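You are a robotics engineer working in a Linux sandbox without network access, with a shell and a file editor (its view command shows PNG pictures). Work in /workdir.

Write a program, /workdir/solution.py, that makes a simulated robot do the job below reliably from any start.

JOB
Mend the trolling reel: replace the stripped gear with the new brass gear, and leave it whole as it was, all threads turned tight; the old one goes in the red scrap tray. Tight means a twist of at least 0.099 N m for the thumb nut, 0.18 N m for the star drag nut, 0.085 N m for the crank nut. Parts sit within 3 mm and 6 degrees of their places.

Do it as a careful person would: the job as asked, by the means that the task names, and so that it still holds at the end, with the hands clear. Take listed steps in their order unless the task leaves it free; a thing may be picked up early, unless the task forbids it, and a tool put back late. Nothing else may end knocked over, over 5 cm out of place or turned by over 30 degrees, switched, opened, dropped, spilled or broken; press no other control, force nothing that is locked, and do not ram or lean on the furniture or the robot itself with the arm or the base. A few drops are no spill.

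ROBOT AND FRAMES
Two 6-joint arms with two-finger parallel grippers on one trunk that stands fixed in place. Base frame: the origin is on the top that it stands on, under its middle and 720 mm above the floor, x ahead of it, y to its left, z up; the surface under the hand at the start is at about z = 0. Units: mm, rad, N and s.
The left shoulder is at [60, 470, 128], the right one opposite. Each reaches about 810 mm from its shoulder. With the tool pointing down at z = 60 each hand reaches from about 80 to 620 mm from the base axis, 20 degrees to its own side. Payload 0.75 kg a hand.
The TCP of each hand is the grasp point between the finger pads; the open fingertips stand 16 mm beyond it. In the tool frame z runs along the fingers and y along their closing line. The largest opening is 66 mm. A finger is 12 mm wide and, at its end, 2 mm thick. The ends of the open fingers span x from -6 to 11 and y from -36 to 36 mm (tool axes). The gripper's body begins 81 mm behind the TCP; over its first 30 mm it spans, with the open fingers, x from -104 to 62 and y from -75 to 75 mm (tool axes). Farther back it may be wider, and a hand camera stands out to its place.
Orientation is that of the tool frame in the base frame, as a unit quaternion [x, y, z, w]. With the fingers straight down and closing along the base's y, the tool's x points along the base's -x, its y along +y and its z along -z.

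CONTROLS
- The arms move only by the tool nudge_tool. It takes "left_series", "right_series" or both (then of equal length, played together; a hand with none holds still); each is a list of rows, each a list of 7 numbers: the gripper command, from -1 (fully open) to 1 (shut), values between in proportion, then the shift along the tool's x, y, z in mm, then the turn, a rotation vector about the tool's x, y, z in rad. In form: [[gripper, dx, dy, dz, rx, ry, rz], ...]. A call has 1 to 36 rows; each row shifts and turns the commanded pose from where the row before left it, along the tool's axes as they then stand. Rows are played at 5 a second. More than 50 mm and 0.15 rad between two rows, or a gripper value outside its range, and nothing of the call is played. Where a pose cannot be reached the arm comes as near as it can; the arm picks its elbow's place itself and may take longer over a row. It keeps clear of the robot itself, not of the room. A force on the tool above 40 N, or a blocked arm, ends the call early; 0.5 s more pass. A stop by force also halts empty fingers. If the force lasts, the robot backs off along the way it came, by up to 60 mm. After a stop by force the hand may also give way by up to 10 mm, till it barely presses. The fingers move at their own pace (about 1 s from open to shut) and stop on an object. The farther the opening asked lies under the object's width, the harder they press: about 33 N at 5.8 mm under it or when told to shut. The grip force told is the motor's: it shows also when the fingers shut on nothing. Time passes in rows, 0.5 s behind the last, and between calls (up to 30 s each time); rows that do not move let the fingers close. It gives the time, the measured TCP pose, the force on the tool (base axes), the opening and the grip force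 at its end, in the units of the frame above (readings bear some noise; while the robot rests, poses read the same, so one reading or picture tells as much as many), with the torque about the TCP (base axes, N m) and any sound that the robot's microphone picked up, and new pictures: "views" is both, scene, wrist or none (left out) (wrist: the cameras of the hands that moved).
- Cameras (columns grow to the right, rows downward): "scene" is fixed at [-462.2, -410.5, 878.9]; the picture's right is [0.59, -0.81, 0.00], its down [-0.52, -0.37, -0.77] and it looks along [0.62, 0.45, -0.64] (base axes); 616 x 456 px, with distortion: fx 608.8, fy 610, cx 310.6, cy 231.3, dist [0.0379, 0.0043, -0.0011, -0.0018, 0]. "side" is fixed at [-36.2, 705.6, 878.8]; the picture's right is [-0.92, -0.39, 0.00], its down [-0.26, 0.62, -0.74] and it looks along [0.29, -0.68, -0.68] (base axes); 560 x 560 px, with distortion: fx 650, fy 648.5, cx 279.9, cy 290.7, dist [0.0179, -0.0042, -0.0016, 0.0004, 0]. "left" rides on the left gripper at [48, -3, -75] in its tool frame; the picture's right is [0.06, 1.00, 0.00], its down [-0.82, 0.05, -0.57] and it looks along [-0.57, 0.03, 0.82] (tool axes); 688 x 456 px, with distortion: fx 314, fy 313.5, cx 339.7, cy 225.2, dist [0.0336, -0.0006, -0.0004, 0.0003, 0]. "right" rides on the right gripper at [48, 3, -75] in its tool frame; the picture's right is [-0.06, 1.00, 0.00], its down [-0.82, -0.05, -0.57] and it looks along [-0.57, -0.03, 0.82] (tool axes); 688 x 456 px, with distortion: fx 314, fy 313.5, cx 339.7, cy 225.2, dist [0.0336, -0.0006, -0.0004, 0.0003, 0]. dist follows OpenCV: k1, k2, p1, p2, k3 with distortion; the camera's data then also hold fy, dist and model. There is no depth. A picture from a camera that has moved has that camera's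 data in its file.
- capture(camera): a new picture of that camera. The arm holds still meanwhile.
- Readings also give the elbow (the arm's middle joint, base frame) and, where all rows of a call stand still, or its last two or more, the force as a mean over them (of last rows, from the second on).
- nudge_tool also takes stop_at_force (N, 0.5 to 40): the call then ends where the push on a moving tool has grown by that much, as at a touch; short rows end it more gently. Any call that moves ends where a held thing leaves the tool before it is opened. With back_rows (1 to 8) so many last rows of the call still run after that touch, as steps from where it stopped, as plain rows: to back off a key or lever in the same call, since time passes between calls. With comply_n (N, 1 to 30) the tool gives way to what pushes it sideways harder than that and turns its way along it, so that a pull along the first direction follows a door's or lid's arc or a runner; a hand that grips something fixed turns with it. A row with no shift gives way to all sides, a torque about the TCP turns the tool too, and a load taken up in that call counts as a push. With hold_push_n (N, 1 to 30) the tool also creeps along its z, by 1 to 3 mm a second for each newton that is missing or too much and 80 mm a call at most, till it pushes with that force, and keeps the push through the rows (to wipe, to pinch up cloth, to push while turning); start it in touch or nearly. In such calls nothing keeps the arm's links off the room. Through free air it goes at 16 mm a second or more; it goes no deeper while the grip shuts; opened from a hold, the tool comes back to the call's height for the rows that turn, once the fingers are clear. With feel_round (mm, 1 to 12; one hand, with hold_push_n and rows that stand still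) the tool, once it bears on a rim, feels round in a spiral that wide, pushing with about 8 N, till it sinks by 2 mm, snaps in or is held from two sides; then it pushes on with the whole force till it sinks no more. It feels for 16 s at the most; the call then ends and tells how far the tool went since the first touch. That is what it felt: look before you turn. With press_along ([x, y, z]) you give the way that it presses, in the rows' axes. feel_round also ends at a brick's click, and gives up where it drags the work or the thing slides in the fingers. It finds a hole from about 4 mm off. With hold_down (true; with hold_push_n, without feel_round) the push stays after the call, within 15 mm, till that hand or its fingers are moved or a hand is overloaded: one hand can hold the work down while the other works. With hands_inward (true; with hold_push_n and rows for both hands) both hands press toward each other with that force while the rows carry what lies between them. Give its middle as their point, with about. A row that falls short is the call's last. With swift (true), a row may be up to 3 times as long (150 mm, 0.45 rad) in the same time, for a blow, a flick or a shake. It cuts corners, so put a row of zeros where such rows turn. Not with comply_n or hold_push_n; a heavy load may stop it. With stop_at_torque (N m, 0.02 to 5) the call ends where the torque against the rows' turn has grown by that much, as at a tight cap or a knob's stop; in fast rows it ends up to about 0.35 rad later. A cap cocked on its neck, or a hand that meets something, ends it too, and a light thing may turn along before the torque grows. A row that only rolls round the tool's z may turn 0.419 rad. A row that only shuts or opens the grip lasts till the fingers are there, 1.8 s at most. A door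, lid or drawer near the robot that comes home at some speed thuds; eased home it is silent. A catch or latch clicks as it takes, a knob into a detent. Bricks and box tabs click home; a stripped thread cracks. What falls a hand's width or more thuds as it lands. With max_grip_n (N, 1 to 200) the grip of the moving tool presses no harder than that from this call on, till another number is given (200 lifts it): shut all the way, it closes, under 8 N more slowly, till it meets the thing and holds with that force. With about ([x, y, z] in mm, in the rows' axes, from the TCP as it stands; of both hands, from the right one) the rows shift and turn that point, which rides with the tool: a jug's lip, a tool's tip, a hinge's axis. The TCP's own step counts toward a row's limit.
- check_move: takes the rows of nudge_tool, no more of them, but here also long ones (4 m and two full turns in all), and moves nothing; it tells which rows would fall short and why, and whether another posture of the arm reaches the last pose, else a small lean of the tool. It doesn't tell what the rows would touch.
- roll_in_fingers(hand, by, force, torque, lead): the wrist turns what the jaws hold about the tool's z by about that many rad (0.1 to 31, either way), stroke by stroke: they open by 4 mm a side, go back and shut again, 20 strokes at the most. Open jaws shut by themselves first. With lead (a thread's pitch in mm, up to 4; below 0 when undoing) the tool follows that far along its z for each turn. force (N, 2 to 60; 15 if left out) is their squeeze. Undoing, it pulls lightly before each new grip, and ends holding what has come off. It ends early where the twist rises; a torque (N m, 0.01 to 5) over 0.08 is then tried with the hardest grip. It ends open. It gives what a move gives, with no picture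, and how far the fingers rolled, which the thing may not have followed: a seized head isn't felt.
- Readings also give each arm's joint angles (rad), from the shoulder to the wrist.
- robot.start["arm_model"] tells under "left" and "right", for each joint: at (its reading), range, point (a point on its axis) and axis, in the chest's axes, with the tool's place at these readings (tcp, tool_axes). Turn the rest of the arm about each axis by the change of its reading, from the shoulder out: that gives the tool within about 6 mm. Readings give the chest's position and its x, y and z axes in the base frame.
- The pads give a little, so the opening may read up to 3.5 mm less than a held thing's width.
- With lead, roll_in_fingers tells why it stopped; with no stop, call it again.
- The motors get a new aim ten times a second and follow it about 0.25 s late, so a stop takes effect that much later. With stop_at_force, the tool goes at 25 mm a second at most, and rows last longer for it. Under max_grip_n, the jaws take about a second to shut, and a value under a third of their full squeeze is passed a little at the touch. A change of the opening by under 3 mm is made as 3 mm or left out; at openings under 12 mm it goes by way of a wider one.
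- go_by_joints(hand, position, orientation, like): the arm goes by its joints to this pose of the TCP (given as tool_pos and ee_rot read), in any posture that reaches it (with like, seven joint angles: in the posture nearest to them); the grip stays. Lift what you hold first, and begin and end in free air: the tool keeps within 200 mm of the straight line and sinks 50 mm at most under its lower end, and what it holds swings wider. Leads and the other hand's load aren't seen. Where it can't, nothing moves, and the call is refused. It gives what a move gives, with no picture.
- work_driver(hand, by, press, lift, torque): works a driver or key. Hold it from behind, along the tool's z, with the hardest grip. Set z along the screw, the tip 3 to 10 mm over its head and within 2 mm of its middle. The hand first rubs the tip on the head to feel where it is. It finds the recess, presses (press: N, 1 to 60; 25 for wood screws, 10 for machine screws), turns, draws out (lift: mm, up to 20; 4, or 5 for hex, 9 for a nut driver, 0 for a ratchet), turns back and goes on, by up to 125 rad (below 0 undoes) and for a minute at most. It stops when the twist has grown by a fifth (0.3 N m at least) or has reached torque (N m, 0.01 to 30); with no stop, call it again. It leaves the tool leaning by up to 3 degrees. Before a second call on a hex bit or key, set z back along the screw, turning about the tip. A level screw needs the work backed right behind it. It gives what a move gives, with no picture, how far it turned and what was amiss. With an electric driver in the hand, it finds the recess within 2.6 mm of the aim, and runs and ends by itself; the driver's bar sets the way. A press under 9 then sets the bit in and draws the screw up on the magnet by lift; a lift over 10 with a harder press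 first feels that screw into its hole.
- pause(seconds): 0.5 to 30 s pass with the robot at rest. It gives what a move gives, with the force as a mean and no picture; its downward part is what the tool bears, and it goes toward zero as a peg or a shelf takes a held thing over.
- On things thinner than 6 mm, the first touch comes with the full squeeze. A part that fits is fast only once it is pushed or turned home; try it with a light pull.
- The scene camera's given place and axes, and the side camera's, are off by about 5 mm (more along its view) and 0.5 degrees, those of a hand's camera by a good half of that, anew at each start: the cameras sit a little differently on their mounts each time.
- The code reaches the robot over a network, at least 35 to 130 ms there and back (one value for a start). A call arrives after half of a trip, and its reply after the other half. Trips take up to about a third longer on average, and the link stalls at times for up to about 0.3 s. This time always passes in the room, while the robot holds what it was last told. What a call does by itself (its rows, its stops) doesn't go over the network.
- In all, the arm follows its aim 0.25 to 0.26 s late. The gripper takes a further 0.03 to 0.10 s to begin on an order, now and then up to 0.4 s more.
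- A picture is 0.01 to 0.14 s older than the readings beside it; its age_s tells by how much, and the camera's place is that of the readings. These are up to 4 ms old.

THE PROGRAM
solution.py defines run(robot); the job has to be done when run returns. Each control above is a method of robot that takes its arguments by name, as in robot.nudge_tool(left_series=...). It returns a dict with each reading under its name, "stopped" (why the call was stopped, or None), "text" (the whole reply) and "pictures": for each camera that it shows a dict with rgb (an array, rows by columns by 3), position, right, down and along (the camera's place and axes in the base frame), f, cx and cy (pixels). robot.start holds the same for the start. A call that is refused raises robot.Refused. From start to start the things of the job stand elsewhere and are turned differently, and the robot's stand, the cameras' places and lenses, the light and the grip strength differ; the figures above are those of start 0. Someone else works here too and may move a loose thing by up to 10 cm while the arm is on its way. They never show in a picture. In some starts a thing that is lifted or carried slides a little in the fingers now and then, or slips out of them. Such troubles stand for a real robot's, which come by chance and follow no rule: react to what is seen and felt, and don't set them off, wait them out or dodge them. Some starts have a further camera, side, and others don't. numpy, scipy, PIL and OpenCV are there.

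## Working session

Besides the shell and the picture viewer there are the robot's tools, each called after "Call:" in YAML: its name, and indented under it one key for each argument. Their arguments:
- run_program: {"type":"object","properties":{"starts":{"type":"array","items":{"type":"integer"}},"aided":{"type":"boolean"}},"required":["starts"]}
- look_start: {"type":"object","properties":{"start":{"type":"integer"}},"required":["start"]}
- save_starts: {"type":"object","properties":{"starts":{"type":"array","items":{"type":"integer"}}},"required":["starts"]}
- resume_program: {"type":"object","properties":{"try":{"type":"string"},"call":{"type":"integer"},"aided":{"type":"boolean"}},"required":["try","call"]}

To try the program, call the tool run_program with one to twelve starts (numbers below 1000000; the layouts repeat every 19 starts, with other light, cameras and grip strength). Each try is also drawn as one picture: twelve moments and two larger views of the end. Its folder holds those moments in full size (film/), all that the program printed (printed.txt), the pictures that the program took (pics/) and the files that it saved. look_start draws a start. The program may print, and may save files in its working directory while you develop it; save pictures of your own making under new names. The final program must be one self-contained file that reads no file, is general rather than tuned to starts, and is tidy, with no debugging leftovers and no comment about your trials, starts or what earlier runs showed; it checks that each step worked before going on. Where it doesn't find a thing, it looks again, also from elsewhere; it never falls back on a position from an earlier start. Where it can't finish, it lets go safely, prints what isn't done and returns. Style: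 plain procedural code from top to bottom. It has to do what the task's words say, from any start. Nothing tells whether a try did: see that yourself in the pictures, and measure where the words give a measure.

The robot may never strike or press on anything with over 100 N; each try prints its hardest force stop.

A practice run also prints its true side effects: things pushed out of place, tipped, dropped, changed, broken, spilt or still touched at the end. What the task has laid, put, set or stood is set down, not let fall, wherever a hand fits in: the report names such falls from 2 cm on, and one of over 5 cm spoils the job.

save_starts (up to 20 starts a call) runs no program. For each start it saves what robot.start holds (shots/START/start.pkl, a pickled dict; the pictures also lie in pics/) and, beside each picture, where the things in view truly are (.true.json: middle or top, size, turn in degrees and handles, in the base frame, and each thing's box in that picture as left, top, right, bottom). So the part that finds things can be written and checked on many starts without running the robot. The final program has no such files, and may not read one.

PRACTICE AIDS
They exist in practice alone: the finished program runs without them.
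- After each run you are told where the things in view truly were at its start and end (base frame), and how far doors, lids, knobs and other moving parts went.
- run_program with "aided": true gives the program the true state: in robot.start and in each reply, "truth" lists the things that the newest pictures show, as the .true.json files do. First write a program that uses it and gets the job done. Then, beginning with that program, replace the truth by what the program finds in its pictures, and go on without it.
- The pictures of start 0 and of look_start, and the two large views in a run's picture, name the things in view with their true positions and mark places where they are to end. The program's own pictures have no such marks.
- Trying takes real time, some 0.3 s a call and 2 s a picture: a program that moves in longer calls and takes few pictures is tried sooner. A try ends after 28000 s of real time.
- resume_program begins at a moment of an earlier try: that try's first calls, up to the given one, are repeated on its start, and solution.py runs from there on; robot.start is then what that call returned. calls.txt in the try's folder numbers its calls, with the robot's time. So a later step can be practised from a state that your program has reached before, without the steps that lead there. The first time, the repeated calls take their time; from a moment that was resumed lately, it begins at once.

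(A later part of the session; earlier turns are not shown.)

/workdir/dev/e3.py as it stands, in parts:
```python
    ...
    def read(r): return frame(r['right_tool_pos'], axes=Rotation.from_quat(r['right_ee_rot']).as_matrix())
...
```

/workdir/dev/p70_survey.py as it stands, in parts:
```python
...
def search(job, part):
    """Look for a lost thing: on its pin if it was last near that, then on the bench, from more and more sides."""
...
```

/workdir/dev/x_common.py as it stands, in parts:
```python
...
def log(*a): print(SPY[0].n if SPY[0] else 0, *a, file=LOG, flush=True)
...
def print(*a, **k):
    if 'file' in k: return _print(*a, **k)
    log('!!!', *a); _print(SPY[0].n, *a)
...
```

View /workdir/tmp/a.png

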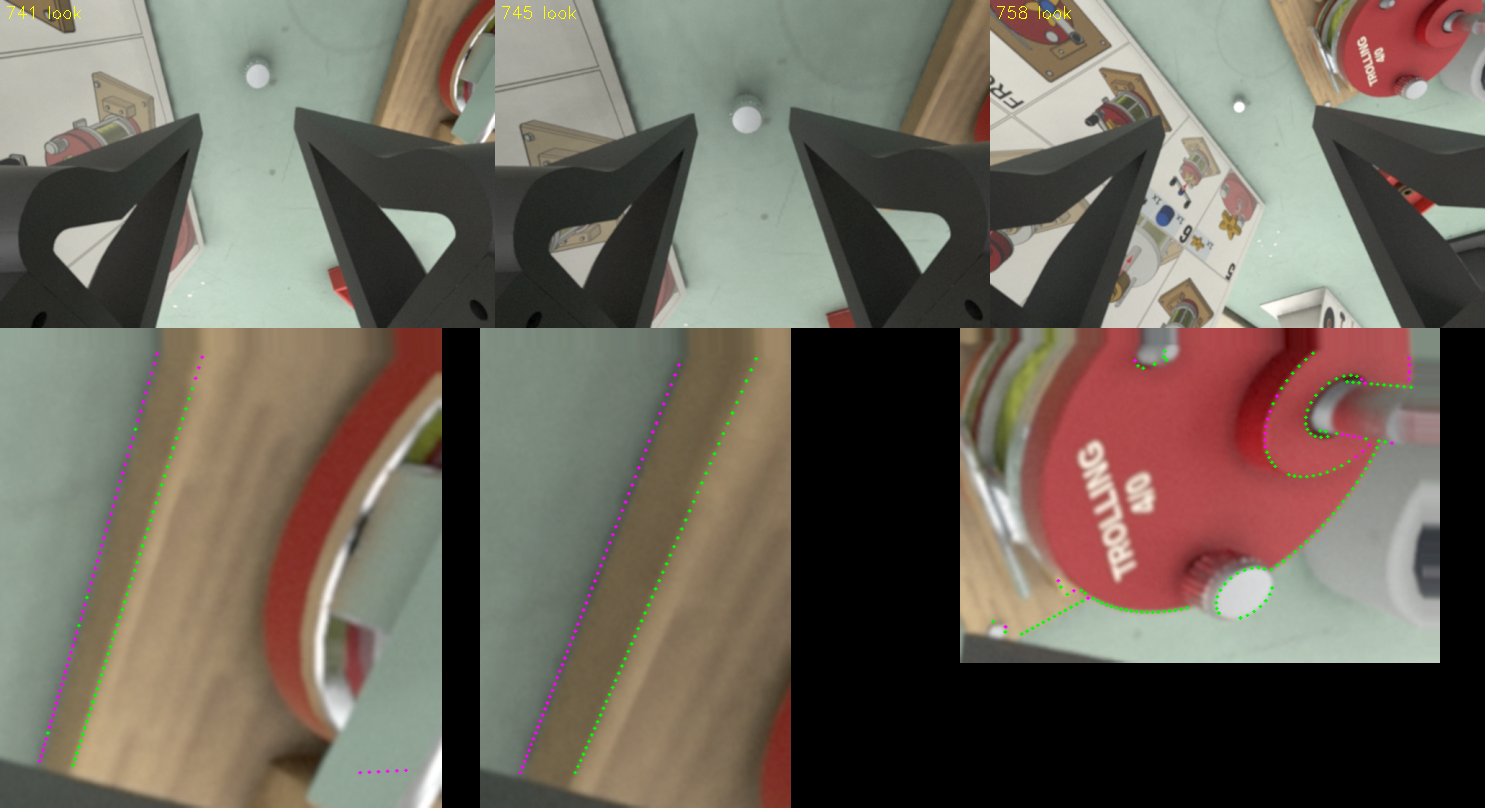

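```bash
cd /workdir && awk '$1>=630 && $1<=645' runs/028_start8/log.txt | cut -c1-200 | head -24; echo; echo ==== 11; awk '$1>=625 && $1<=716' runs/028_start11/log.txt | grep -v "settle\|  cal " | cut -c1-200 | head -70
```

```text
630    twists 19/14.0 26/14.0 23/14.0 30/14.0
630 < tighten 8 True
631 < screw_down 43 None
631 > check_seated thumb nut right
633    cal True 0.83 244 [ 0.2  0.4 -0.2 -0.3 -0.2  0.4] err [ 0.5  0.   0.3 -1.5 -0.7  3.5] [ 2.5 -5.4  0.3] [ 0.2  0.  -0.1 -0.1 -0.5  0. ]
633    fit thumb nut 1.00 24 [138.3  13.  103.6] yaw 74.8 lean 0.0 by [ 0.3 -0.  -0.4] T [133.0, 21.0] z104.0 yaw 100.0 tilt 0
633    on pin True match 0.90
633 < check_seated 2 None
633 CHECKPOINT refit thumb nut t 1266.6 16:31
633 > pick_up thumb nut right
639    cal True 0.73 82 [ 0.3 -0.  -1.1  0.3 -0.4  0.2] err [ 0.4 -0.1  0.4 -1.5 -0.8  3.7] [ 2.7 -5.4  0.3] [ 0.2  0.  -0.1 -0.1 -0.5  0. ]
639    locate [(0.03, [152.0, -215.0], 60), (0.03, [128.0, -209.0], 60)]
639 !!! Trouble: the thumb nut does not stand where it should.
639 > free_hand
642 < free_hand 3
642 > search thumb nut

==== 11
626    fit thumb nut 0.70 14 [ 127.5 -140.6  184.1] yaw -114.4 lean 0.8 by [0.3 0.7 0. ] T [132.0, -141.0] z193.0 yaw 90.0 tilt 2
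626    held True [ 1.2 -0.1  8.8] [-0.7  0.5 -0.2] moved [-0.7 -0.1  0.   0.  -0.   0. ] w 13.9
633    fit thumb nut 0.70 14 [ 130.2 -136.6  116.6] yaw -115.1 lean 0.7 by [0.2 0.7 0. ] T [135.0, -137.0] z125.0 yaw 89.0 tilt 1
633    held True [ 1.2 -0.1  8.8] [-0.7  0.5 -0.2] moved [-0.7 -0.1 -0.   0.  -0.   0. ] w 13.9
634    swing -9.0 -> -9.5 t 1275.9 tip [ 129.7 -137.8  115.9] yaw -115.3 lean 1.4 w 13.9 33.2 F [-2.1, -4.8, 1.4] Tz -0.01 q6 -2.93
634 > start_thread thumb nut right
635    stroke True z108.3 t 1282.7 tip [ 130.2 -138.4  115.1] yaw -90.0 lean 1.6 w 13.9 32.9 F [-0.7, -6.0, -2.4] Tz -0.02 q6 2.92
636    swing 9.0 -> 8.6 t 1284.1 tip [ 130.8 -138.1  123.7] yaw -90.1 lean 0.5 w 13.9 33.5 F [2.5, 9.2, -2.8] Tz 0.07 q6 2.92
637 < start_thread 3 False
638    swing 5.0 -> 4.7 t 1286.9 tip [ 130.8 -137.6  128.4] yaw -90.1 lean 1.1 w 13.9 33.0 F [2.4, 8.4, -4.9] Tz -0.02 q6 2.92
647    fit thumb nut 0.60 13 [ 129.8 -135.6  114.5] yaw -113.1 lean 0.7 by [0.2 0.7 0. ] T [134.0, -136.0] z123.0 yaw 91.0 tilt 1
647    held True [ 1.2 -0.1  8.8] [-0.7  0.5 -0.2] moved [-0.8 -0.1 -0.   0.  -0.   0. ] w 13.9
648    swing -9.0 -> -8.0 t 1314.3 tip [ 129.8 -137.1  115.3] yaw -113.3 lean 1.3 w 13.9 33.3 F [0.2, -2.4, 4.5] Tz 0.03 q6 -2.96
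648 > start_thread thumb nut right
649    stroke True z108.3 t 1321.1 tip [ 130.1 -137.4  113.4] yaw -89.8 lean 1.5 w 13.9 33.2 F [-1.9, -10.6, -2.3] Tz 0.06 q6 2.91
650    swing 9.0 -> 9.1 t 1322.5 tip [ 130.4 -136.8  122.6] yaw -90.1 lean 0.6 w 13.9 33.1 F [1.9, 7.6, -4.5] Tz 0.01 q6 2.92
651 < start_thread 3 False
652    swing 5.0 -> 5.2 t 1325.2 tip [ 130.4 -136.8  127.8] yaw -90.1 lean 1.3 w 13.9 33.2 F [1.0, 9.9, -2.6] Tz 0.0 q6 2.92
659    fit thumb nut 0.70 14 [ 129.7 -138.7  115.7] yaw -117.0 lean 0.1 by [0.3 0.7 0. ] T [134.0, -139.0] z124.0 yaw 87.0 tilt 1
659    held True [ 1.2 -0.1  8.8] [-0.7  0.5 -0.2] moved [-0.8 -0.1  0.   0.  -0.   0. ] w 13.9
661    fit thumb nut 0.70 14 [ 130.  -138.3  115.8] yaw -117.0 lean 0.2 by [0.3 0.7 0. ] T [135.0, -139.0] z124.0 yaw 87.0 tilt 1
661    held True [ 1.2 -0.1  8.8] [-0.7  0.5 -0.2] moved [-0.7 -0.1  0.   0.  -0.   0. ] w 13.9
662    swing -9.0 -> -9.1 t 1351.7 tip [ 130.2 -139.4  115.5] yaw -117.2 lean 1.6 w 13.9 32.5 F [-1.2, -5.6, 2.7] Tz 0.02 q6 -2.89
662 > start_thread thumb nut right
663    stroke True z108.3 t 1358.5 tip [ 130.5 -139.   114.2] yaw -89.9 lean 1.9 w 13.9 33.4 F [-2.1, -4.9, -0.3] Tz 0.06 q6 2.92
664    swing 9.0 -> 8.6 t 1359.9 tip [ 131.1 -138.1  122.8] yaw -89.9 lean 0.4 w 13.9 33.5 F [2.3, 11.5, -0.5] Tz 0.02 q6 2.92
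665 < start_thread 3 False
666    swing 5.0 -> 6.1 t 1362.7 tip [ 131.4 -137.3  128.9] yaw -89.9 lean 1.2 w 13.9 33.2 F [2.7, 11.3, -0.5] Tz 0.02 q6 2.92
670    fit thumb nut 0.70 14 [ 131.3 -137.   115.1] yaw -118.0 lean 0.5 by [0.3 0.7 0. ] T [136.0, -137.0] z124.0 yaw 85.0 tilt 1
670    held True [ 1.2 -0.1  8.8] [-0.7  0.5 -0.2] moved [-0.7 -0.1  0.   0.   0.   0. ] w 13.9
671    swing -9.0 -> -6.3 t 1379.8 tip [ 131.2 -137.2  117.6] yaw -118.2 lean 1.0 w 13.9 32.8 F [-0.6, -5.5, 1.9] Tz 0.08 q6 -2.88
671 > start_thread thumb nut right
672    stroke True z108.3 t 1386.5 tip [ 131.  -136.3  114.6] yaw -90.0 lean 1.3 w 13.9 32.9 F [-0.6, -3.4, -0.4] Tz 0.08 q6 2.91
673    swing 9.0 -> 8.6 t 1387.9 tip [ 131.4 -134.8  123.2] yaw -90.0 lean 0.9 w 13.9 33.4 F [2.5, 8.8, -2.6] Tz 0.07 q6 2.92
674 < start_thread 3 False
675    swing 5.0 -> 3.9 t 1390.7 tip [ 131.9 -132.4  127.2] yaw -90.0 lean 2.1 w 13.9 33.0 F [1.6, 5.1, -7.3] Tz 0.09 q6 2.92
684    fit thumb nut 0.60 13 [ 128.5 -136.8  116.6] yaw -112.2 lean 0.5 by [0.2 0.7 0. ] T [133.0, -137.0] z125.0 yaw 91.0 tilt 1
684    held True [ 1.2 -0.1  8.8] [-0.7  0.5 -0.2] moved [-0.7 -0.1  0.   0.  -0.   0. ] w 13.9
685    swing -9.0 -> -7.5 t 1417.5 tip [ 128.2 -138.1  117.9] yaw -112.3 lean 1.3 w 13.9 33.1 F [-1.1, -6.2, 1.2] Tz 0.0 q6 -2.98
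685 > start_thread thumb nut right
686    stroke True z108.2 t 1424.2 tip [ 128.4 -137.2  116.6] yaw -89.8 lean 1.4 w 13.9 33.0 F [0.3, -3.7, 1.2] Tz 0.02 q6 2.92
687    swing 9.0 -> 7.6 t 1425.6 tip [ 128.6 -136.9  124.1] yaw -89.8 lean 0.5 w 13.9 33.1 F [0.8, 7.0, -4.1] Tz 0.02 q6 2.92
688 < start_thread 3 False
689    swing 5.0 -> 5.2 t 1428.4 tip [ 129.4 -135.5  129.4] yaw -89.8 lean 1.4 w 13.9 32.3 F [2.1, 11.7, -0.3] Tz 0.02 q6 2.92
689 !!! Trouble: the thumb nut does not go on.
689 > free_hand
691    spot [270. -75.   0.] yaw 90.0 lean 0.0
691 > set_down thumb nut right
695    fit thumb nut 0.70 14 [272.7 -72.8  54.5] yaw 90.2 lean 1.2 by [ 0.1 -0.9 -0. ] T [273.0, -78.0] z56.0 yaw -67.0 tilt 2
695    held True [ 1.4 -0.1  8.8] [-0.7  0.5 -0.2] moved [-0.9 -0.1 -0.   0.  -0.   0. ] w 13.9
697    push to 6.3 t 1448.3 tip [271.3 -71.9   5.8] yaw 89.8 lean 0.9 w 13.9 33.1 F [2.6, 4.5, 3.8] Tz 0.06 q6 -0.48
698    push to 3.3 t 1450.1 tip [271.4 -71.6   5.7] yaw 90.0 lean 1.1 w 13.9 33.0 F [3.5, 6.3, 7.5] Tz 0.05 q6 -0.49
702    locate [(0.74, [278.0, -69.0], 90), (0.04, [258.0, -61.0], 90)]
702    fit thumb nut 0.45 14 [277.7 -70.7  -1. ] yaw 90.2 lean 0.0 by [-0.1 -2.1  0. ] T [273.0, -78.0] z0.0 yaw -67.0 tilt 0
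702 < set_down 11 None
704 < free_hand 15
704 > pick_up thumb nut right
708    locate [(0.82, [273.0, -76.0], 80), (0.03, [290.0, -86.0], 80)]
708    fit thumb nut 0.85 17 [272.9 -76.   -1. ] yaw 80.2 lean 0.0 by [-0.5  0.1  0. ] T [273.0, -78.0] z0.0 yaw -67.0 tilt 0
710    locate [(0.71, [279.0, -69.0], 80), (0.02, [265.0, -83.0], 80)]
710    fit thumb nut 0.54 15 [278.6 -70.7  -1. ] yaw 80.2 lean 0.0 by [-0.3 -1.7  0. ] T [273.0, -78.0] z0.0 yaw -67.0 tilt 0
716    # nudge_tool stopped in row 3 (right hand): the force on the tool passed its limit at 49 N (the readings are from after the stop); the commanded pose is now the measured one
716 !!! Trouble: the right arm was stopped: stopped in row 3 (right hand): the force on the tool passed its limit at 49 N (the readings are from after the stop); the commanded pose is now the measured
716 > free_hand
```

```bash
cd /workdir && awk '$1>=606 && $1<=634' runs/028_start11/log.txt | cut -c1-200 | head -40; echo; grep -n "thumb" runs/028_start11/log.txt | sed -n 1,12p | cut -c1-160;  awk '$1>=290 && $1<=330' runs/028_start11/log.txt | grep "cal\|fit\|push\|> " | cut -c1-170 | tail -14
```

```text
606    cal True 0.87 161 [-0.9 -6.3  6.1  1.2 -3.  -0.7] err [ 0.4 -0.2  0.  -2.5  2.   0.2] [1.4 6.4 0.8] [ 0.1 -0.1 -0.3  0.1 -0.2  0. ]
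606    locate [(0.86, [268.0, -79.0], 80), (0.03, [284.0, -68.0], 80)]
606    fit thumb nut 0.90 18 [267.7 -78.7   1. ] yaw 79.9 lean 0.0 by [-0.4  0.3  0. ] T [269.0, -81.0] z0.0 yaw -69.0 tilt 0
609    settle 3 [0.7 0.6 0.6] z 26.7
610    cal True 0.91 137 [ 2.8 -1.1  7.7  0.2 -3.  -0.3] err [-0.  -0.9 -0.3 -2.9  2.   0.6] [1.  6.7 0.8] [ 0.2 -0.2 -0.3  0.1 -0.2  0. ]
610    locate [(0.78, [273.0, -73.0], 80), (0.03, [260.0, -87.0], 80)]
610    fit thumb nut 0.61 16 [273.  -73.6   1. ] yaw 79.9 lean 0.0 by [ 0.3 -0.9  0. ] T [269.0, -81.0] z0.0 yaw -69.0 tilt 0
621    settle 10 [0.7 2.4 0.2] z 10.0
622    grip t 1251.1 tip [278.4 -74.3   9.9] yaw 79.7 lean 0.8 w 14.0 33.1 F [0.0, -8.7, 17.5] Tz -0.02 q6 -0.33
623 < pick_up 23 None
623 > put_on thumb nut right
626    cal True 0.92 257 [-1.  -0.3 -1.4 -0.   0.1  0. ] err [ 0.4  0.2  0.3 -2.1  1.6  0.1] [1.  6.8 0.8] [ 0.2 -0.2 -0.3  0.1 -0.2  0. ]
626    fit thumb nut 0.70 14 [ 127.5 -140.6  184.1] yaw -114.4 lean 0.8 by [0.3 0.7 0. ] T [132.0, -141.0] z193.0 yaw 90.0 tilt 2
626    held True [ 1.2 -0.1  8.8] [-0.7  0.5 -0.2] moved [-0.7 -0.1  0.   0.  -0.   0. ] w 13.9
632    settle 6 [0.4 1.  0.2] z 125.8
633    cal True 0.80 227 [-0.1  0.  -0.5  0.  -0.1 -0.3] err [ 0.4  0.3  0.2 -2.1  1.6  0.3] [0.9 6.8 0.8] [ 0.2 -0.2 -0.3  0.1 -0.2  0. ]
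633    fit thumb nut 0.70 14 [ 130.2 -136.6  116.6] yaw -115.1 lean 0.7 by [0.2 0.7 0. ] T [135.0, -137.0] z125.0 yaw 89.0 tilt 1
633    held True [ 1.2 -0.1  8.8] [-0.7  0.5 -0.2] moved [-0.7 -0.1 -0.   0.  -0.   0. ] w 13.9
634    swing -9.0 -> -9.5 t 1275.9 tip [ 129.7 -137.8  115.9] yaw -115.3 lean 1.4 w 13.9 33.2 F [-2.1, -4.8, 1.4] Tz -0.01 q6 -2.93
634 > start_thread thumb nut right

194:228 > take_off thumb nut right
230:292 > set_down thumb nut right
232:296    fit thumb nut 0.55 12 [277.9 -71.3  51.8] yaw 89.6 lean 1.5 by [-0.  -0.2 -0. ] T [277.0, -78.0] z42.0 yaw -69.0 tilt 1
238:303    fit thumb nut 0.67 16 [273.2 -68.4   1. ] yaw 89.9 lean 0.0 by [-0.6 -1.4  0. ] T [269.0, -81.0] z0.0 yaw -69.0 tilt 0
240:303 CHECKPOINT park thumb nut t 595.2 16:19
242:304 > take_off thumb nut right
277:357 > set_down thumb nut right
279:362    fit thumb nut 0.23 8 [ 119.6 -256.2   40.6] yaw 0.0 lean 0.6 by [-0.4  0.1 -0. ] T [122.0, -259.0] z41.0 yaw -159.0 tilt 1
285:368    fit thumb nut 1.00 20 [ 120.1 -255.8   -0.5] yaw 0.0 lean 0.0 by [ 0.   0.3 -0. ] T [123.0, -257.0] z0.0 yaw -159.0 tilt 0
287:368 CHECKPOINT park thumb nut t 738.1 16:21
453:528 > pick_up thumb nut right
456:534    fit thumb nut 0.85 17 [ 119.8 -255.9   -0.5] yaw 0.0 lean 0.0 by [-0.2  0.  -0. ] T [123.0, -257.0] z0.0 yaw -159.0 tilt 0
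292    push to 129.5 t 571.5 tip [ 130.4 -138.   128.6] yaw -115.1 lean 0.2 w 14.4 18.3 F [-1.5, 2.1, 1.1] Tz 0.02 q6 -2.91
292 > set_down thumb nut right
296    cal True 0.93 123 [ 3.4 -0.1  9.6  0.4 -3.7 -0.3] err [ 0.5 -0.8 -0.3 -2.5  1.7  1.1] [3.6 7.8 0.2] [ 0.1  0.1 -0.1  0.1 -0.2  0. ]
296    fit thumb nut 0.55 12 [277.9 -71.3  51.8] yaw 89.6 lean 1.5 by [-0.  -0.2 -0. ] T [277.0, -78.0] z42.0 yaw -69.0 tilt 1
299    push to 4.0 t 589.5 tip [269.  -73.7  13.2] yaw 89.7 lean 0.3 w 14.2 19.4 F [-6.9, -12.1, 6.1] Tz 0.0 q6 -0.50
303    cal True 1.00 120 [ 2.7 -0.   6.6  0.2 -2.6 -0.3] err [ 0.3 -1.1 -0.4 -2.7  1.7  1.2] [3.5 8.2 0.1] [ 0.1  0.1 -0.1  0.1 -0.2  0. ]
303    fit thumb nut 0.67 16 [273.2 -68.4   1. ] yaw 89.9 lean 0.0 by [-0.6 -1.4  0. ] T [269.0, -81.0] z0.0 yaw -69.0 tilt 0
304 > take_off thumb nut right
308    cal True 0.93 182 [-1.3 -1.3 -2.3 -0.1  0.   0.4] err [ 0.8 -0.1  0.4 -2.1  1.8  0.5] [3.5 8.  0.1] [ 0.1  0.1 -0.   0.1 -0.2  0. ]
310    cal True 0.86 196 [ 0.  -0.4 -0.5  0.2 -0.1  0.1] err [ 0.8 -0.1  0.4 -2.2  1.8  0.5] [3.5 8.  0.1] [ 0.1  0.1 -0.   0.1 -0.2  0. ]
313    cal True 0.86 235 [-0.2  0.2 -0.4 -0.5 -0.1 -0. ] err [ 0.8  0.   0.4 -2.2  1.8  0.6] [3.5 8.  0.1] [ 0.1  0.1 -0.   0.1 -0.2  0. ]
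316    swing 9.0 -> 0.1 t 623.5 tip [130.2 -74.1 112.2] yaw -113.8 lean 0.3 w 14.8 33.9 F [3.9, 19.1, -10.0] Tz 0.04 q6 -2.91
323    swing 9.0 -> 0.2 t 639.0 tip [129.9 -74.8 113.5] yaw -113.7 lean 0.6 w 14.6 19.1 F [4.0, 22.7, -10.3] Tz 0.0 q6 -2.91
330    swing 9.0 -> 0.2 t 654.0 tip [129.8 -75.  113.7] yaw -113.4 lean 0.2 w 14.8 18.7 F [3.6, 20.5, -3.9] Tz 0.0 q6 -2.91
```

```bash
cd /workdir && L(){ awk -v a=$2 -v b=$3 '$1>=a && $1<=b' runs/028_start$1/log.txt | grep -v "settle\|  cal \|locate" | cut -c1-175; }; echo == 7; L 7 716 762; echo; L 7 850 872
```

```text
== 7
720    fit star drag nut 0.85 144 [ 271.5 -102.1    1.1] yaw 90.2 lean 0.0 by [-0.3  0.5  0. ] T [264.0, -107.0] z0.0 yaw -90.0 tilt 0
722    fit star drag nut 0.69 166 [ 272.5 -103.3    1.1] yaw 90.1 lean 0.1 by [-0.   0.8  0. ] T [264.0, -107.0] z0.0 yaw -90.0 tilt 0
726    grip t 1520.3 tip [ 272.6 -103.2   10.2] yaw 89.8 lean 0.2 w 50.4 32.9 F [-0.6, -0.5, 0.4] Tz 0.01 q6 -0.53
727 < pick_up 13 None
727 > put_on star drag nut right
730    fit star drag nut 0.12 27 [ 109.9 -110.7  186.2] yaw -123.2 lean 0.9 by [1.9 2.6 1.4] T [110.0, -109.0] z185.0 yaw 69.0 tilt 2
730    held False [0.1 0.  9.2] [ 0.2  0.2 -0.3] moved [0. 0. 0. 0. 0. 0.] w 43.7
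735    fit star drag nut 0.10 24 [ 111.7 -107.5  159.5] yaw -124.4 lean 0.7 by [1.7 2.5 1.8] T [112.0, -106.0] z158.0 yaw 68.0 tilt 2
735    held False [0.1 0.  9.2] [ 0.2  0.2 -0.3] moved [0. 0. 0. 0. 0. 0.] w 43.7
735 !!! Trouble: the star drag nut has shifted in the fingers.
735 > free_hand
737    swing 9.0 -> 9.9 t 1543.8 tip [ 109.5 -111.4  176.9] yaw -126.4 lean 2.2 w 43.7 31.4 F [1.1, 7.9, -1.7] Tz -0.01 q6 -2.64
739    spot [  60. -285.    0.] yaw 90.0 lean 0.0
739 > set_down star drag nut right
743    fit star drag nut 0.14 33 [  62.5 -289.3   45. ] yaw 90.7 lean 0.4 by [ 0.2 -2.3 -0. ] T [53.0, -291.0] z44.0 yaw -76.0 tilt 2
743    held False [0.1 0.  9.2] [ 0.2  0.2 -0.3] moved [0. 0. 0. 0. 0. 0.] w 43.7
748    push to 6.7 t 1566.7 tip [  59.7 -284.4    9. ] yaw 89.9 lean 0.6 w 43.7 30.7 F [1.5, -3.4, 12.2] Tz -0.02 q6 -0.00
752    fit star drag nut 0.79 166 [  55.2 -290.2   -0.2] yaw 104.3 lean 0.1 by [ 0.5  0.1 -0. ] T [51.0, -289.0] z0.0 yaw -76.0 tilt 0
752 < set_down 13 None
754 < free_hand 19
754 > pick_up star drag nut right
758    fit star drag nut 0.78 135 [  54.6 -290.    -0.2] yaw 104.4 lean 0.0 by [ 0.2 -0.  -0. ] T [51.0, -289.0] z0.0 yaw -76.0 tilt 0
762    fit star drag nut 0.80 183 [  55.2 -290.4   -0.2] yaw 104.3 lean 0.1 by [-0.4  0.6  0. ] T [51.0, -289.0] z0.0 yaw -76.0 tilt 0

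851    fit crank 0.76 136 [ 225.8 -223.2    0.8] yaw -29.8 lean 0.2 by [ 0. -0. -0.] T [220.0, -221.0] z0.0 yaw -120.0 tilt 0
854    fit crank 0.86 202 [ 225.8 -223.6    0.7] yaw -29.8 lean 0.4 by [-0.1 -0.4 -0.1] T [220.0, -221.0] z0.0 yaw -120.0 tilt 0
858    grip t 1811.3 tip [ 227.5 -221.3    3.9] yaw 60.2 lean 0.0 w 18.4 33.1 F [-2.5, -1.2, -0.3] Tz 0.02 q6 -0.07
859 < pick_up 14 None
859 > put_on crank right
860    # nudge_tool stopped in row 5 (right hand): the held thing left the tool; the commanded pose is now the measured one
860 !!! Trouble: the crank has slipped out of the fingers.
860 > free_hand
863 < free_hand 3
863 > search crank
867    fit crank 0.73 59 [ 227. -224.    0.] yaw -30.4 lean 0.0 by [1.2 2.3 0. ] T [222.0, -222.0] z0.0 yaw -120.0 tilt 0
867    fit crank 0.01 3 [409.6 -49.6  -0. ] yaw -31.2 lean 0.0 by [-1.  -1.8 -0. ] T [222.0, -222.0] z0.0 yaw -120.0 tilt 0
867    fit crank 0.16 14 [344.4 -54.8  -0. ] yaw 10.9 lean 0.0 by [-0.3 -0.6 -0. ] T [222.0, -222.0] z0.0 yaw -120.0 tilt 0
867    fit crank 0.11 11 [ 388.  -180.9    0. ] yaw -101.4 lean 0.0 by [0.8 2.9 0. ] T [222.0, -222.0] z0.0 yaw -120.0 tilt 0
867 < search 4 bench [ 227. -224.    0.] yaw -30.4 lean 0.0
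867 > pick_up crank right
872    fit crank 0.71 128 [ 226.8 -224.     0. ] yaw -30.3 lean 0.0 by [0.1 0.2 0. ] T [222.0, -222.0] z0.0 yaw -120.0 tilt 0
```

```bash
cd /workdir && L(){ awk -v a=$2 -v b=$3 '$1>=a && $1<=b' runs/028_start$1/log.txt | grep -v "settle\|  cal \|locate" | cut -c1-175; }; echo == 15; L 15 535 582; echo == 16; L 16 226 250;  L 16 440 462; echo == 18; L 18 480 496
```

```text
== 15
535    fit new gear 0.61 62 [ 102.  -109.8   84.8] yaw -0.1 lean 0.0 by [0.  0.2 0.8] T [105.0, -110.0] z84.0 yaw -22.0 tilt 0
535    on pin True match 0.68
535 < check_seated 2 None
535 CHECKPOINT refit new gear t 1007.5 16:26
535 > pick_up side cover right
541    fit side cover 0.89 221 [   0.5 -134.7    0. ] yaw 90.1 lean 0.1 by [ 0.2 -0.  -0.1] T [3.0, -114.0] z0.0 yaw 0.0 tilt 0
544    fit side cover 0.78 227 [   0.8 -134.8   -0.1] yaw 90.8 lean 0.2 by [ 0.3 -0.1 -0.1] T [3.0, -114.0] z0.0 yaw 0.0 tilt 0
547    grip t 1030.8 tip [  -2.1 -134.2   23.7] yaw -179.2 lean 0.1 w 29.1 33.2 F [0.0, -3.9, 0.0] Tz 0.03 q6 -1.43
548    # nudge_tool stopped in row 7 (right hand): the held thing left the tool; the commanded pose is now the measured one
548 !!! Trouble: the side cover has slipped out of the fingers.
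548 > free_hand
551 < free_hand 3
551 > search side cover
555    fit side cover 0.63 61 [  2.6 -88.1  -0. ] yaw -98.1 lean 0.0 by [ 0.9  0.3 -0. ] T [2.0, -107.0] z0.0 yaw 21.0 tilt 0
555    fit side cover 0.09 15 [   0.5 -159.4    0. ] yaw 83.9 lean 0.0 by [0.8 1.8 0. ] T [2.0, -107.0] z0.0 yaw 21.0 tilt 0
555    fit side cover 0.04 6 [104.4  65.3  -0. ] yaw 92.8 lean 0.0 by [-0.1 -0.4 -0. ] T [2.0, -107.0] z0.0 yaw 21.0 tilt 0
555 < search 4 bench [  2.6 -88.1  -0. ] yaw -98.1 lean 0.0
555 > pick_up side cover right
556    # check_move right hand would fall short: row 4 (row 4: the arm would meet the robot's body; short by 25.0 mm and 0.0 rad; no clear posture reaches the last pose from h
556 !!! Trouble: the right hand has no room for the side cover.
556 > free_hand
559 < free_hand 3
559 > search side cover
563    fit side cover 0.58 64 [-13.7 -92.9  -0. ] yaw -47.1 lean 0.0 by [-0.7  0.1 -0. ] T [2.0, -107.0] z0.0 yaw 21.0 tilt 0
563    fit side cover 0.32 19 [120.2 111.4  -0. ] yaw 131.7 lean 0.0 by [-0.4 -1.2 -0. ] T [2.0, -107.0] z0.0 yaw 21.0 tilt 0
563    fit side cover 0.02 7 [  59.7 -104.2   -0. ] yaw -177.0 lean 0.0 by [ 0.5  1.6 -0. ] T [2.0, -107.0] z0.0 yaw 21.0 tilt 0
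563    fit side cover 0.02 8 [ -14.1 -165.8    0. ] yaw 76.9 lean 0.0 by [1.  1.5 0. ] T [2.0, -107.0] z0.0 yaw 21.0 tilt 0
563 < search 4 bench [-13.7 -92.9  -0. ] yaw -47.1 lean 0.0
563 > pick_up side cover right
568    fit side cover 0.59 145 [-11.5 -91.1  -0.1] yaw -56.6 lean 0.1 by [-2.1 -1.3 -0.1] T [2.0, -107.0] z0.0 yaw 21.0 tilt 0
569    # nudge_tool right hand out of reach, approached as far as the arm can: row 1 (row 1: the arm would meet the robot's body; short by 13.0 mm and 0.035 rad)
574    # nudge_tool right hand out of reach, approached as far as the arm can: row 1 (row 1: the arm would meet the robot's body; short by 10.0 mm and 0.017 rad)
576    # nudge_tool right hand out of reach, approached as far as the arm can: row 5 (row 5: the arm would meet the robot's body; short by 5.0 mm and 0.017 rad)
577    # nudge_tool right hand out of reach, approached as far as the arm can: row 1 (row 1: the arm would meet the robot's body; short by 10.0 mm and 0.017 rad)
578    # nudge_tool right hand out of reach, approached as far as the arm can: row 1 (row 1: the arm would meet the robot's body; short by 9.0 mm and 0.017 rad)
579    fit side cover 0.54 157 [-15.1 -91.8  -0.2] yaw -53.4 lean 0.1 by [-0.6 -0.6 -0.1] T [2.0, -107.0] z0.0 yaw 21.0 tilt 0
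581    # nudge_tool stopped in row 3 (right hand): the force on the tool passed its limit at 40 N (the readings are from after the stop); the commanded pose is now the measure
581 !!! Trouble: the right arm was stopped: stopped in row 3 (right hand): the force on the tool passed its limit at 40 N (the readings are from after the stop); the commanded
581 > free_hand
== 16
227    fit star drag nut 0.59 150 [  59.  -286.    42.3] yaw 88.1 lean 0.0 by [ 0.5  0.3 -0.7] T [58.0, -291.0] z44.0 yaw -92.0 tilt 0
227    held True [ 2.1 -0.5  9.9] [-0.1 -0.4  2.4] moved [ 0.3 -0.5 -0.7  0.1 -0.8 -2.1] w 50.0
233    # nudge_tool stopped in row 7 (right hand): the held thing left the tool; the commanded pose is now the measured one
233 !!! Trouble: the right arm was stopped: stopped in row 7 (right hand): the held thing left the tool; the commanded pose is now the measured one.
233 > free_hand
235    spot [  60. -285.    0.] yaw 90.0 lean 0.0
235 > set_down star drag nut right
237    fit star drag nut 0.03 13 [  58.8 -285.9   47.5] yaw 93.0 lean 0.4 by [ 0.  -1.6 -0.5] T [58.0, -298.0] z52.0 yaw -86.0 tilt 0
237    held False [ 2.1 -0.5  9.9] [-0.1 -0.4  2.4] moved [ 0.3 -0.5 -0.7  0.1 -0.8 -2.1] w 31.6
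241    push to 7.4 t 454.6 tip [  59.1 -285.     6.4] yaw 92.2 lean 0.7 w 31.6 19.3 F [0.2, -5.1, -3.7] Tz -0.03 q6 -0.09
242    push to 4.4 t 456.3 tip [  60.4 -281.1    5.5] yaw 92.3 lean 0.1 w 31.6 20.1 F [0.9, 6.7, 3.1] Tz 0.02 q6 -0.11
243    push to 1.4 t 458.1 tip [  60.2 -281.     4.8] yaw 92.5 lean 0.5 w 32.1 20.6 F [1.1, -3.7, 10.6] Tz 0.02 q6 -0.09
247    fit star drag nut 0.63 141 [  60.6 -292.4   -1. ] yaw 93.8 lean 0.1 by [-0.2  0.6 -0. ] T [60.0, -298.0] z0.0 yaw -86.0 tilt 0
247 < set_down 12 None
249 < free_hand 16
249 CHECKPOINT park star drag nut t 469.8 16:17
250    spot [  30. -225.    0.] yaw 120.0 lean 0.0
250 > take_off thumb nut right
447    grip t 883.7 tip [ 107.8 -105.9   88.1] yaw 0.6 lean 0.5 w 29.4 33.5 F [1.9, -0.6, -0.3] Tz 0.05 q6 1.38
448    # nudge_tool stopped in row 8 (right hand): the held thing left the tool; the commanded pose is now the measured one
448 !!! Trouble: the old gear has slipped out of the fingers.
448 > free_hand
451 < free_hand 3
451 > search old gear
454    fit old gear 0.43 20 [ 105.6 -106.1   83.4] yaw 0.1 lean 0.0 by [-0.4 -0.1 -0.6] T [105.0, -110.0] z84.0 yaw -90.0 tilt 0
454    on pin True match 0.68
454 < search 3 reel [ 106.  -106.    83.4] yaw 0.1 lean 0.0
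454 > take_off old gear right
== 18
483    fit old gear 0.69 83 [196.7  16.7   0.9] yaw 60.0 lean 0.1 by [ 0.1  0.3 -0. ] T [197.0, 19.0] z0.0 yaw -23.0 tilt 0
485    fit old gear 0.61 100 [196.8  16.7   0.9] yaw 60.0 lean 0.1 by [ 0.1  1.  -0. ] T [197.0, 19.0] z0.0 yaw -23.0 tilt 0
488    grip t 949.4 tip [197.5  18.3   4.9] yaw 59.9 lean 0.0 w 29.3 33.3 F [0.5, 3.0, -0.2] Tz 0.04 q6 0.26
489    # nudge_tool stopped in row 6 (right hand): the held thing left the tool; the commanded pose is now the measured one
489 !!! Trouble: the old gear has slipped out of the fingers.
489 > free_hand
492 < free_hand 3
492 > search old gear
496    fit old gear 0.71 37 [201.7  14.2   0. ] yaw 59.9 lean 0.0 by [-0.5  1.2  0. ] T [201.0, 19.0] z0.0 yaw -23.0 tilt 0
496    fit old gear 0.06 7 [158.3 -71.2  -0. ] yaw 59.9 lean 0.0 by [-1.6  0.2 -0. ] T [201.0, 19.0] z0.0 yaw -23.0 tilt 0
496    fit old gear 0.02 4 [ 87.7 -51.2   0. ] yaw 59.9 lean 0.0 by [-1.8  0.1  0. ] T [201.0, 19.0] z0.0 yaw -23.0 tilt 0
496 < search 4 bench [201.7  14.2   0. ] yaw 59.9 lean 0.0
496 > pick_up old gear right
```

```bash
cd /workdir && cat > dev/held.py <<'EOF'
import re,sys,glob,numpy as np
for f in sorted(sum([glob.glob(f'/workdir/runs/{r}*/log.txt') for r in sys.argv[1:]],[])):
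    L=open(f).read().split('\n');n=0
    for i,l in enumerate(L):
        if ' held ' in l and 'moved' in l:
            n+=1
            mv=np.array(re.search(r'moved \[(.*?)\]',l)[1].split(),float)
            if 'False' in l or np.hypot(mv[0],mv[1])>1.9 or abs(mv[2])>2 or abs(mv[3:5]).max()>2.5:
                print(f.split('/')[-2][4:],re.sub(r'\s+',' ',L[i-1])[:140].replace('fit ',''),'|',l.split()[2],'mv',mv[:3],l.split()[-1])
EOF
python3 dev/held.py 027 028 | cut -c1-200
```

```text
start4 743 star drag nut 0.87 224 [105.9 -6. 158.1] yaw -126.0 lean 0.3 by [ 1. 0.1 -0.3] T [106.0, -8.0] z158.0 yaw 54.0 tilt 1 | True mv [-0.7  0.7 -0.3] 50.3
start11 362 thumb nut 0.23 8 [ 119.6 -256.2 40.6] yaw 0.0 lean 0.6 by [-0.4 0.1 -0. ] T [122.0, -259.0] z41.0 yaw -159.0 tilt 1 | False mv [0. 0. 0.] 14.2
start12 719 thumb nut 0.14 7 [ 0.2 -191.1 44.7] yaw 119.5 lean 0.3 by [-0.1 0.2 0. ] T [-3.0, -186.0] z50.0 yaw -83.0 tilt 5 | False mv [ 0.4 -0.1  0. ] 14.0
start15 383 side cover 0.82 206 [ -0.7 -137.5 43. ] yaw 91.0 lean 1.1 by [-0. -0.2 -2.6] T [1.0, -117.0] z42.0 yaw 1.0 tilt 0 | True mv [-0.2  0.  -2.6] 29.1
start16 237 star drag nut 0.03 13 [ 58.8 -285.9 47.5] yaw 93.0 lean 0.4 by [ 0. -1.6 -0.5] T [58.0, -298.0] z52.0 yaw -86.0 tilt 0 | False mv [ 0.3 -0.5 -0.7] 31.6
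start3 205 star drag nut 0.62 156 [ 90.5 -285.3 40.8] yaw 91.1 lean 0.5 by [ 0.1 1.4 -2.3] T [94.0, -286.0] z42.0 yaw -90.0 tilt 1 | True mv [ 1.4 -0.1 -2.2] 50.7
start6 946 crank 0.91 272 [ 100.7 -120.8 192.8] yaw 0.5 lean 0.2 by [ 0.2 -0.8 3.1] T [100.0, -120.0] z192.0 yaw -90.0 tilt 0 | True mv [ 0.1 -0.9  3.1] 18.7
start6 953 crank 0.92 285 [ 105.8 -109.9 157.7] yaw -0.3 lean 0.7 by [ 0.1 -0.9 3.4] T [105.0, -110.0] z156.0 yaw -90.0 tilt 1 | True mv [ 0.1 -1.   3.3] 18.7
start6 965 crank 0.91 276 [ 105.8 -108.9 148.2] yaw -0.1 lean 0.5 by [ 0.1 -1. 3.4] T [105.0, -109.0] z147.0 yaw -90.0 tilt 1 | True mv [ 0.1 -1.   3.4] 18.7
start6 969 crank 0.92 277 [ 105.8 -110. 147.5] yaw 0.0 lean 0.2 by [ 0.2 -1. 3.4] T [105.0, -110.0] z146.0 yaw -90.0 tilt 1 | True mv [ 0.1 -1.   3.4] 18.7
start7 523 side cover 0.77 193 [ 106.3 -110.8 166.7] yaw -3.3 lean 0.3 by [-0.4 0.8 -2.1] T [121.0, -111.0] z166.0 yaw -94.0 tilt 0 | True mv [-0.4  0.8 -2.1] 29.0
start7 529 side cover 0.77 197 [ 109.8 -110.3 157.4] yaw -0.0 lean 0.6 by [-0.4 0.8 -2.1] T [125.0, -110.0] z157.0 yaw -91.0 tilt 1 | True mv [-0.4  0.8 -2.1] 29.0
start7 540 side cover 0.83 213 [ 109.8 -109.7 116.8] yaw -0.2 lean 0.1 by [-0.4 0.6 -2.1] T [125.0, -110.0] z116.0 yaw -91.0 tilt 0 | True mv [-0.4  0.6 -2.1] 29.0
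start7 730 star drag nut 0.12 27 [ 109.9 -110.7 186.2] yaw -123.2 lean 0.9 by [1.9 2.6 1.4] T [110.0, -109.0] z185.0 yaw 69.0 tilt 2 | False mv [0. 0. 0.] 43.7
start7 735 star drag nut 0.10 24 [ 111.7 -107.5 159.5] yaw -124.4 lean 0.7 by [1.7 2.5 1.8] T [112.0, -106.0] z158.0 yaw 68.0 tilt 2 | False mv [0. 0. 0.] 43.7
start7 743 star drag nut 0.14 33 [ 62.5 -289.3 45. ] yaw 90.7 lean 0.4 by [ 0.2 -2.3 -0. ] T [53.0, -291.0] z44.0 yaw -76.0 tilt 2 | False mv [0. 0. 0.] 43.7
```

```bash
cd /workdir && L(){ awk -v a=$2 -v b=$3 '$1>=a && $1<=b' runs/028_start$1/log.txt | grep -v "settle" | cut -c1-175; }; echo == 2; L 2 412 456; echo == 5; L 5 468 493
```

```text
== 2
419    locate [(0.46, [126.0, -126.0], 5)]
420    locate [(0.45, [114.0, -104.0], 0)]
421    cal True 0.93 300 [ 4.9  2.6  2.  -0.6  2.9 -1.3] err [-1.8 -0.5  0.3  2.2  1.9 -6.7] [6.6 5.2 0. ] [ 0.   0.  -0.   0.1 -0.   0.1]
424    cal True 0.88 197 [0.6 0.5 0.  0.2 0.3 0. ] err [-1.7 -0.4  0.2  2.3  2.1 -6.4] [8.1 5.3 0. ] [ 0.   0.  -0.   0.1 -0.1  0. ]
427    cal True 0.89 214 [-1.6 -2.1  0.9  0.   0.6 -0.5] err [-1.4 -0.4  0.1  2.5  2.3 -6.2] [11.   4.3  0. ] [ 0.   0.  -0.  -0.  -0.2  0. ]
430    cal True 0.92 292 [ 0.3  1.  -1.1 -0.1 -0.1 -0.1] err [-1.4 -0.3  0.1  2.4  2.3 -6.3] [10.8  5.4  0. ] [ 0.   0.1 -0.   0.  -0.3  0. ]
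430 > pick_up old gear left
435    cal True 0.91 185 [-7.3 -4.1 -3.7  2.4 -3.2 -1.5] err [-1.  -0.7  0.1  1.8  2.3 -6.3] [11.6  4.6  0. ] [-0.   0.1 -0.   0.4 -0.3  0. ]
435    locate [(0.87, [271.0, -60.0], 70), (-1.0, [259.0, -75.0], 70)]
435    fit old gear 0.78 97 [271.2 -59.6   1. ] yaw 69.8 lean 0.1 by [-0.2  0.5 -0. ] T [262.0, -63.0] z0.0 yaw -30.0 tilt 0
438    cal True 0.91 201 [  2.6 -10.    6.7   1.6  -1.9  -0.5] err [-1.  -1.3  0.   1.1  2.3 -5.6] [12.3  2.2 -0.1] [ 0.   0.1  0.   0.7 -0.4  0. ]
438    locate [(0.77, [275.0, -60.0], 70), (-1.0, [263.0, -68.0], 70)]
438    fit old gear 0.32 48 [275.2 -59.1   1. ] yaw 69.8 lean 0.0 by [-0.   0.6  0. ] T [262.0, -63.0] z0.0 yaw -30.0 tilt 0
438 !!! Trouble: the old gear does not stand where it should.
438 > free_hand
441 < free_hand 3
441 > search old gear
446    cal True 0.94 216 [-1.4  1.5 -4.8  0.3  0.8 -0.3] err [-0.9 -0.7  0.6  1.6  2.4 -5.9] [12.4  2.2 -0.1] [ 0.   0.1  0.   0.7 -0.4  0. ]
446    locate [(0.84, [270.0, -59.0], 70), (0.52, [356.0, -227.0], 70)]
446    fit old gear 0.85 44 [270.2 -59.4   0. ] yaw 69.8 lean 0.0 by [ 0.3 -0.6  0. ] T [262.0, -63.0] z0.0 yaw -30.0 tilt 0
446    fit old gear 0.09 6 [ 355.5 -225.5   -0. ] yaw 69.8 lean 0.0 by [-0.3  1.3 -0. ] T [262.0, -63.0] z0.0 yaw -30.0 tilt 0
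446    fit old gear 0.03 4 [ 88.2 -73.4  -0. ] yaw 69.8 lean 0.0 by [ 0.7  1.9 -0. ] T [262.0, -63.0] z0.0 yaw -30.0 tilt 0
446    fit old gear 0.24 10 [ 382.  -197.8    0. ] yaw 69.8 lean 0.0 by [1.6 0.4 0. ] T [262.0, -63.0] z0.0 yaw -30.0 tilt 0
446 < search 5 bench [270.2 -59.4   0. ] yaw 69.8 lean 0.0
446 > pick_up old gear left
451    cal True 0.91 204 [-4.2 -0.6 -1.7  1.4 -1.3 -1.1] err [-0.7 -1.1  0.8  1.4  2.7 -6.2] [12.9  0.9 -0.1] [ 0.   0.1  0.   0.8 -0.5  0. ]
451    locate [(0.86, [272.0, -60.0], 70), (-1.0, [255.0, -74.0], 70)]
451    fit old gear 0.82 96 [271.2 -59.4   0. ] yaw 69.8 lean 0.1 by [-0.8  0.4  0. ] T [262.0, -63.0] z0.0 yaw -30.0 tilt 0
455    cal True 0.90 197 [ 2.7 -7.5  6.1  1.1 -1.7 -0.4] err [-0.8 -1.6  0.6  0.9  2.5 -5.8] [13.  -0.4 -0.1] [ 0.   0.1  0.   1.  -0.6  0. ]
455    locate [(0.76, [275.0, -59.0], 70), (-1.0, [263.0, -67.0], 70)]
455    fit old gear 0.32 47 [274.2 -59.    0. ] yaw 69.8 lean 0.0 by [-0.9  0.3  0. ] T [262.0, -63.0] z0.0 yaw -30.0 tilt 0
455 !!! Trouble: the old gear does not stand where it should.
455 > free_hand
== 5
469    cal True 0.86 217 [-1.   1.  -0.2  0.  -0.  -0.3] err [ 0.4  0.4 -0.3  1.  -1.7  0.3] [-5.5 -3.9 -0. ] [-0.  -0.  -0.   0.  -0.1 -0. ]
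472    cal True 0.86 284 [ 1.4  0.4  0.8 -0.4 -0.3  0.2] err [ 0.2  0.2 -0.2  0.9 -2.   0.4] [-6.3 -3.2 -0. ] [-0.1  0.  -0.   0.1 -0.1 -0. ]
472 > pick_up old gear left
478    cal True 0.98 103 [ 3.5 -0.7 12.2 -0.1 -3.3  0.2] err [-0.3 -0.8  0.2  0.4 -2.   0.3] [-9.2 -5.7  0. ] [-0.1 -0.  -0.   0.3 -0.  -0. ]
478    locate [(0.85, [245.0, 18.0], 140), (-1.0, [229.0, 2.0], 140)]
478    fit old gear 0.73 77 [244.   17.4   1. ] yaw 140.0 lean 0.0 by [-1.2 -0.2  0. ] T [245.0, 24.0] z0.0 yaw 7.0 tilt 0
483    cal True 0.99 67 [ 5.4 -1.9  7.1 -0.  -2.5  0.2] err [-0.8 -1.1  0.2  0.2 -2.1  0.3] [-10.8  -6.6   0. ] [-0.1 -0.1 -0.   0.4  0.  -0. ]
483    locate [(0.8, [246.0, 18.0], 140), (-1.0, [236.0, 9.0], 140)]
483    fit old gear 0.47 72 [245.6  18.6   1. ] yaw 140.0 lean 0.0 by [-0.4  0.3  0. ] T [245.0, 24.0] z0.0 yaw 7.0 tilt 0
492    # nudge_tool stopped in row 3 (left hand): the force on the tool passed its limit at 48 N (the readings are from after the stop); the commanded pose is now the measured
492 !!! Trouble: the left arm was stopped: stopped in row 3 (left hand): the force on the tool passed its limit at 48 N (the readings are from after the stop); the commanded p
492 > free_hand
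```

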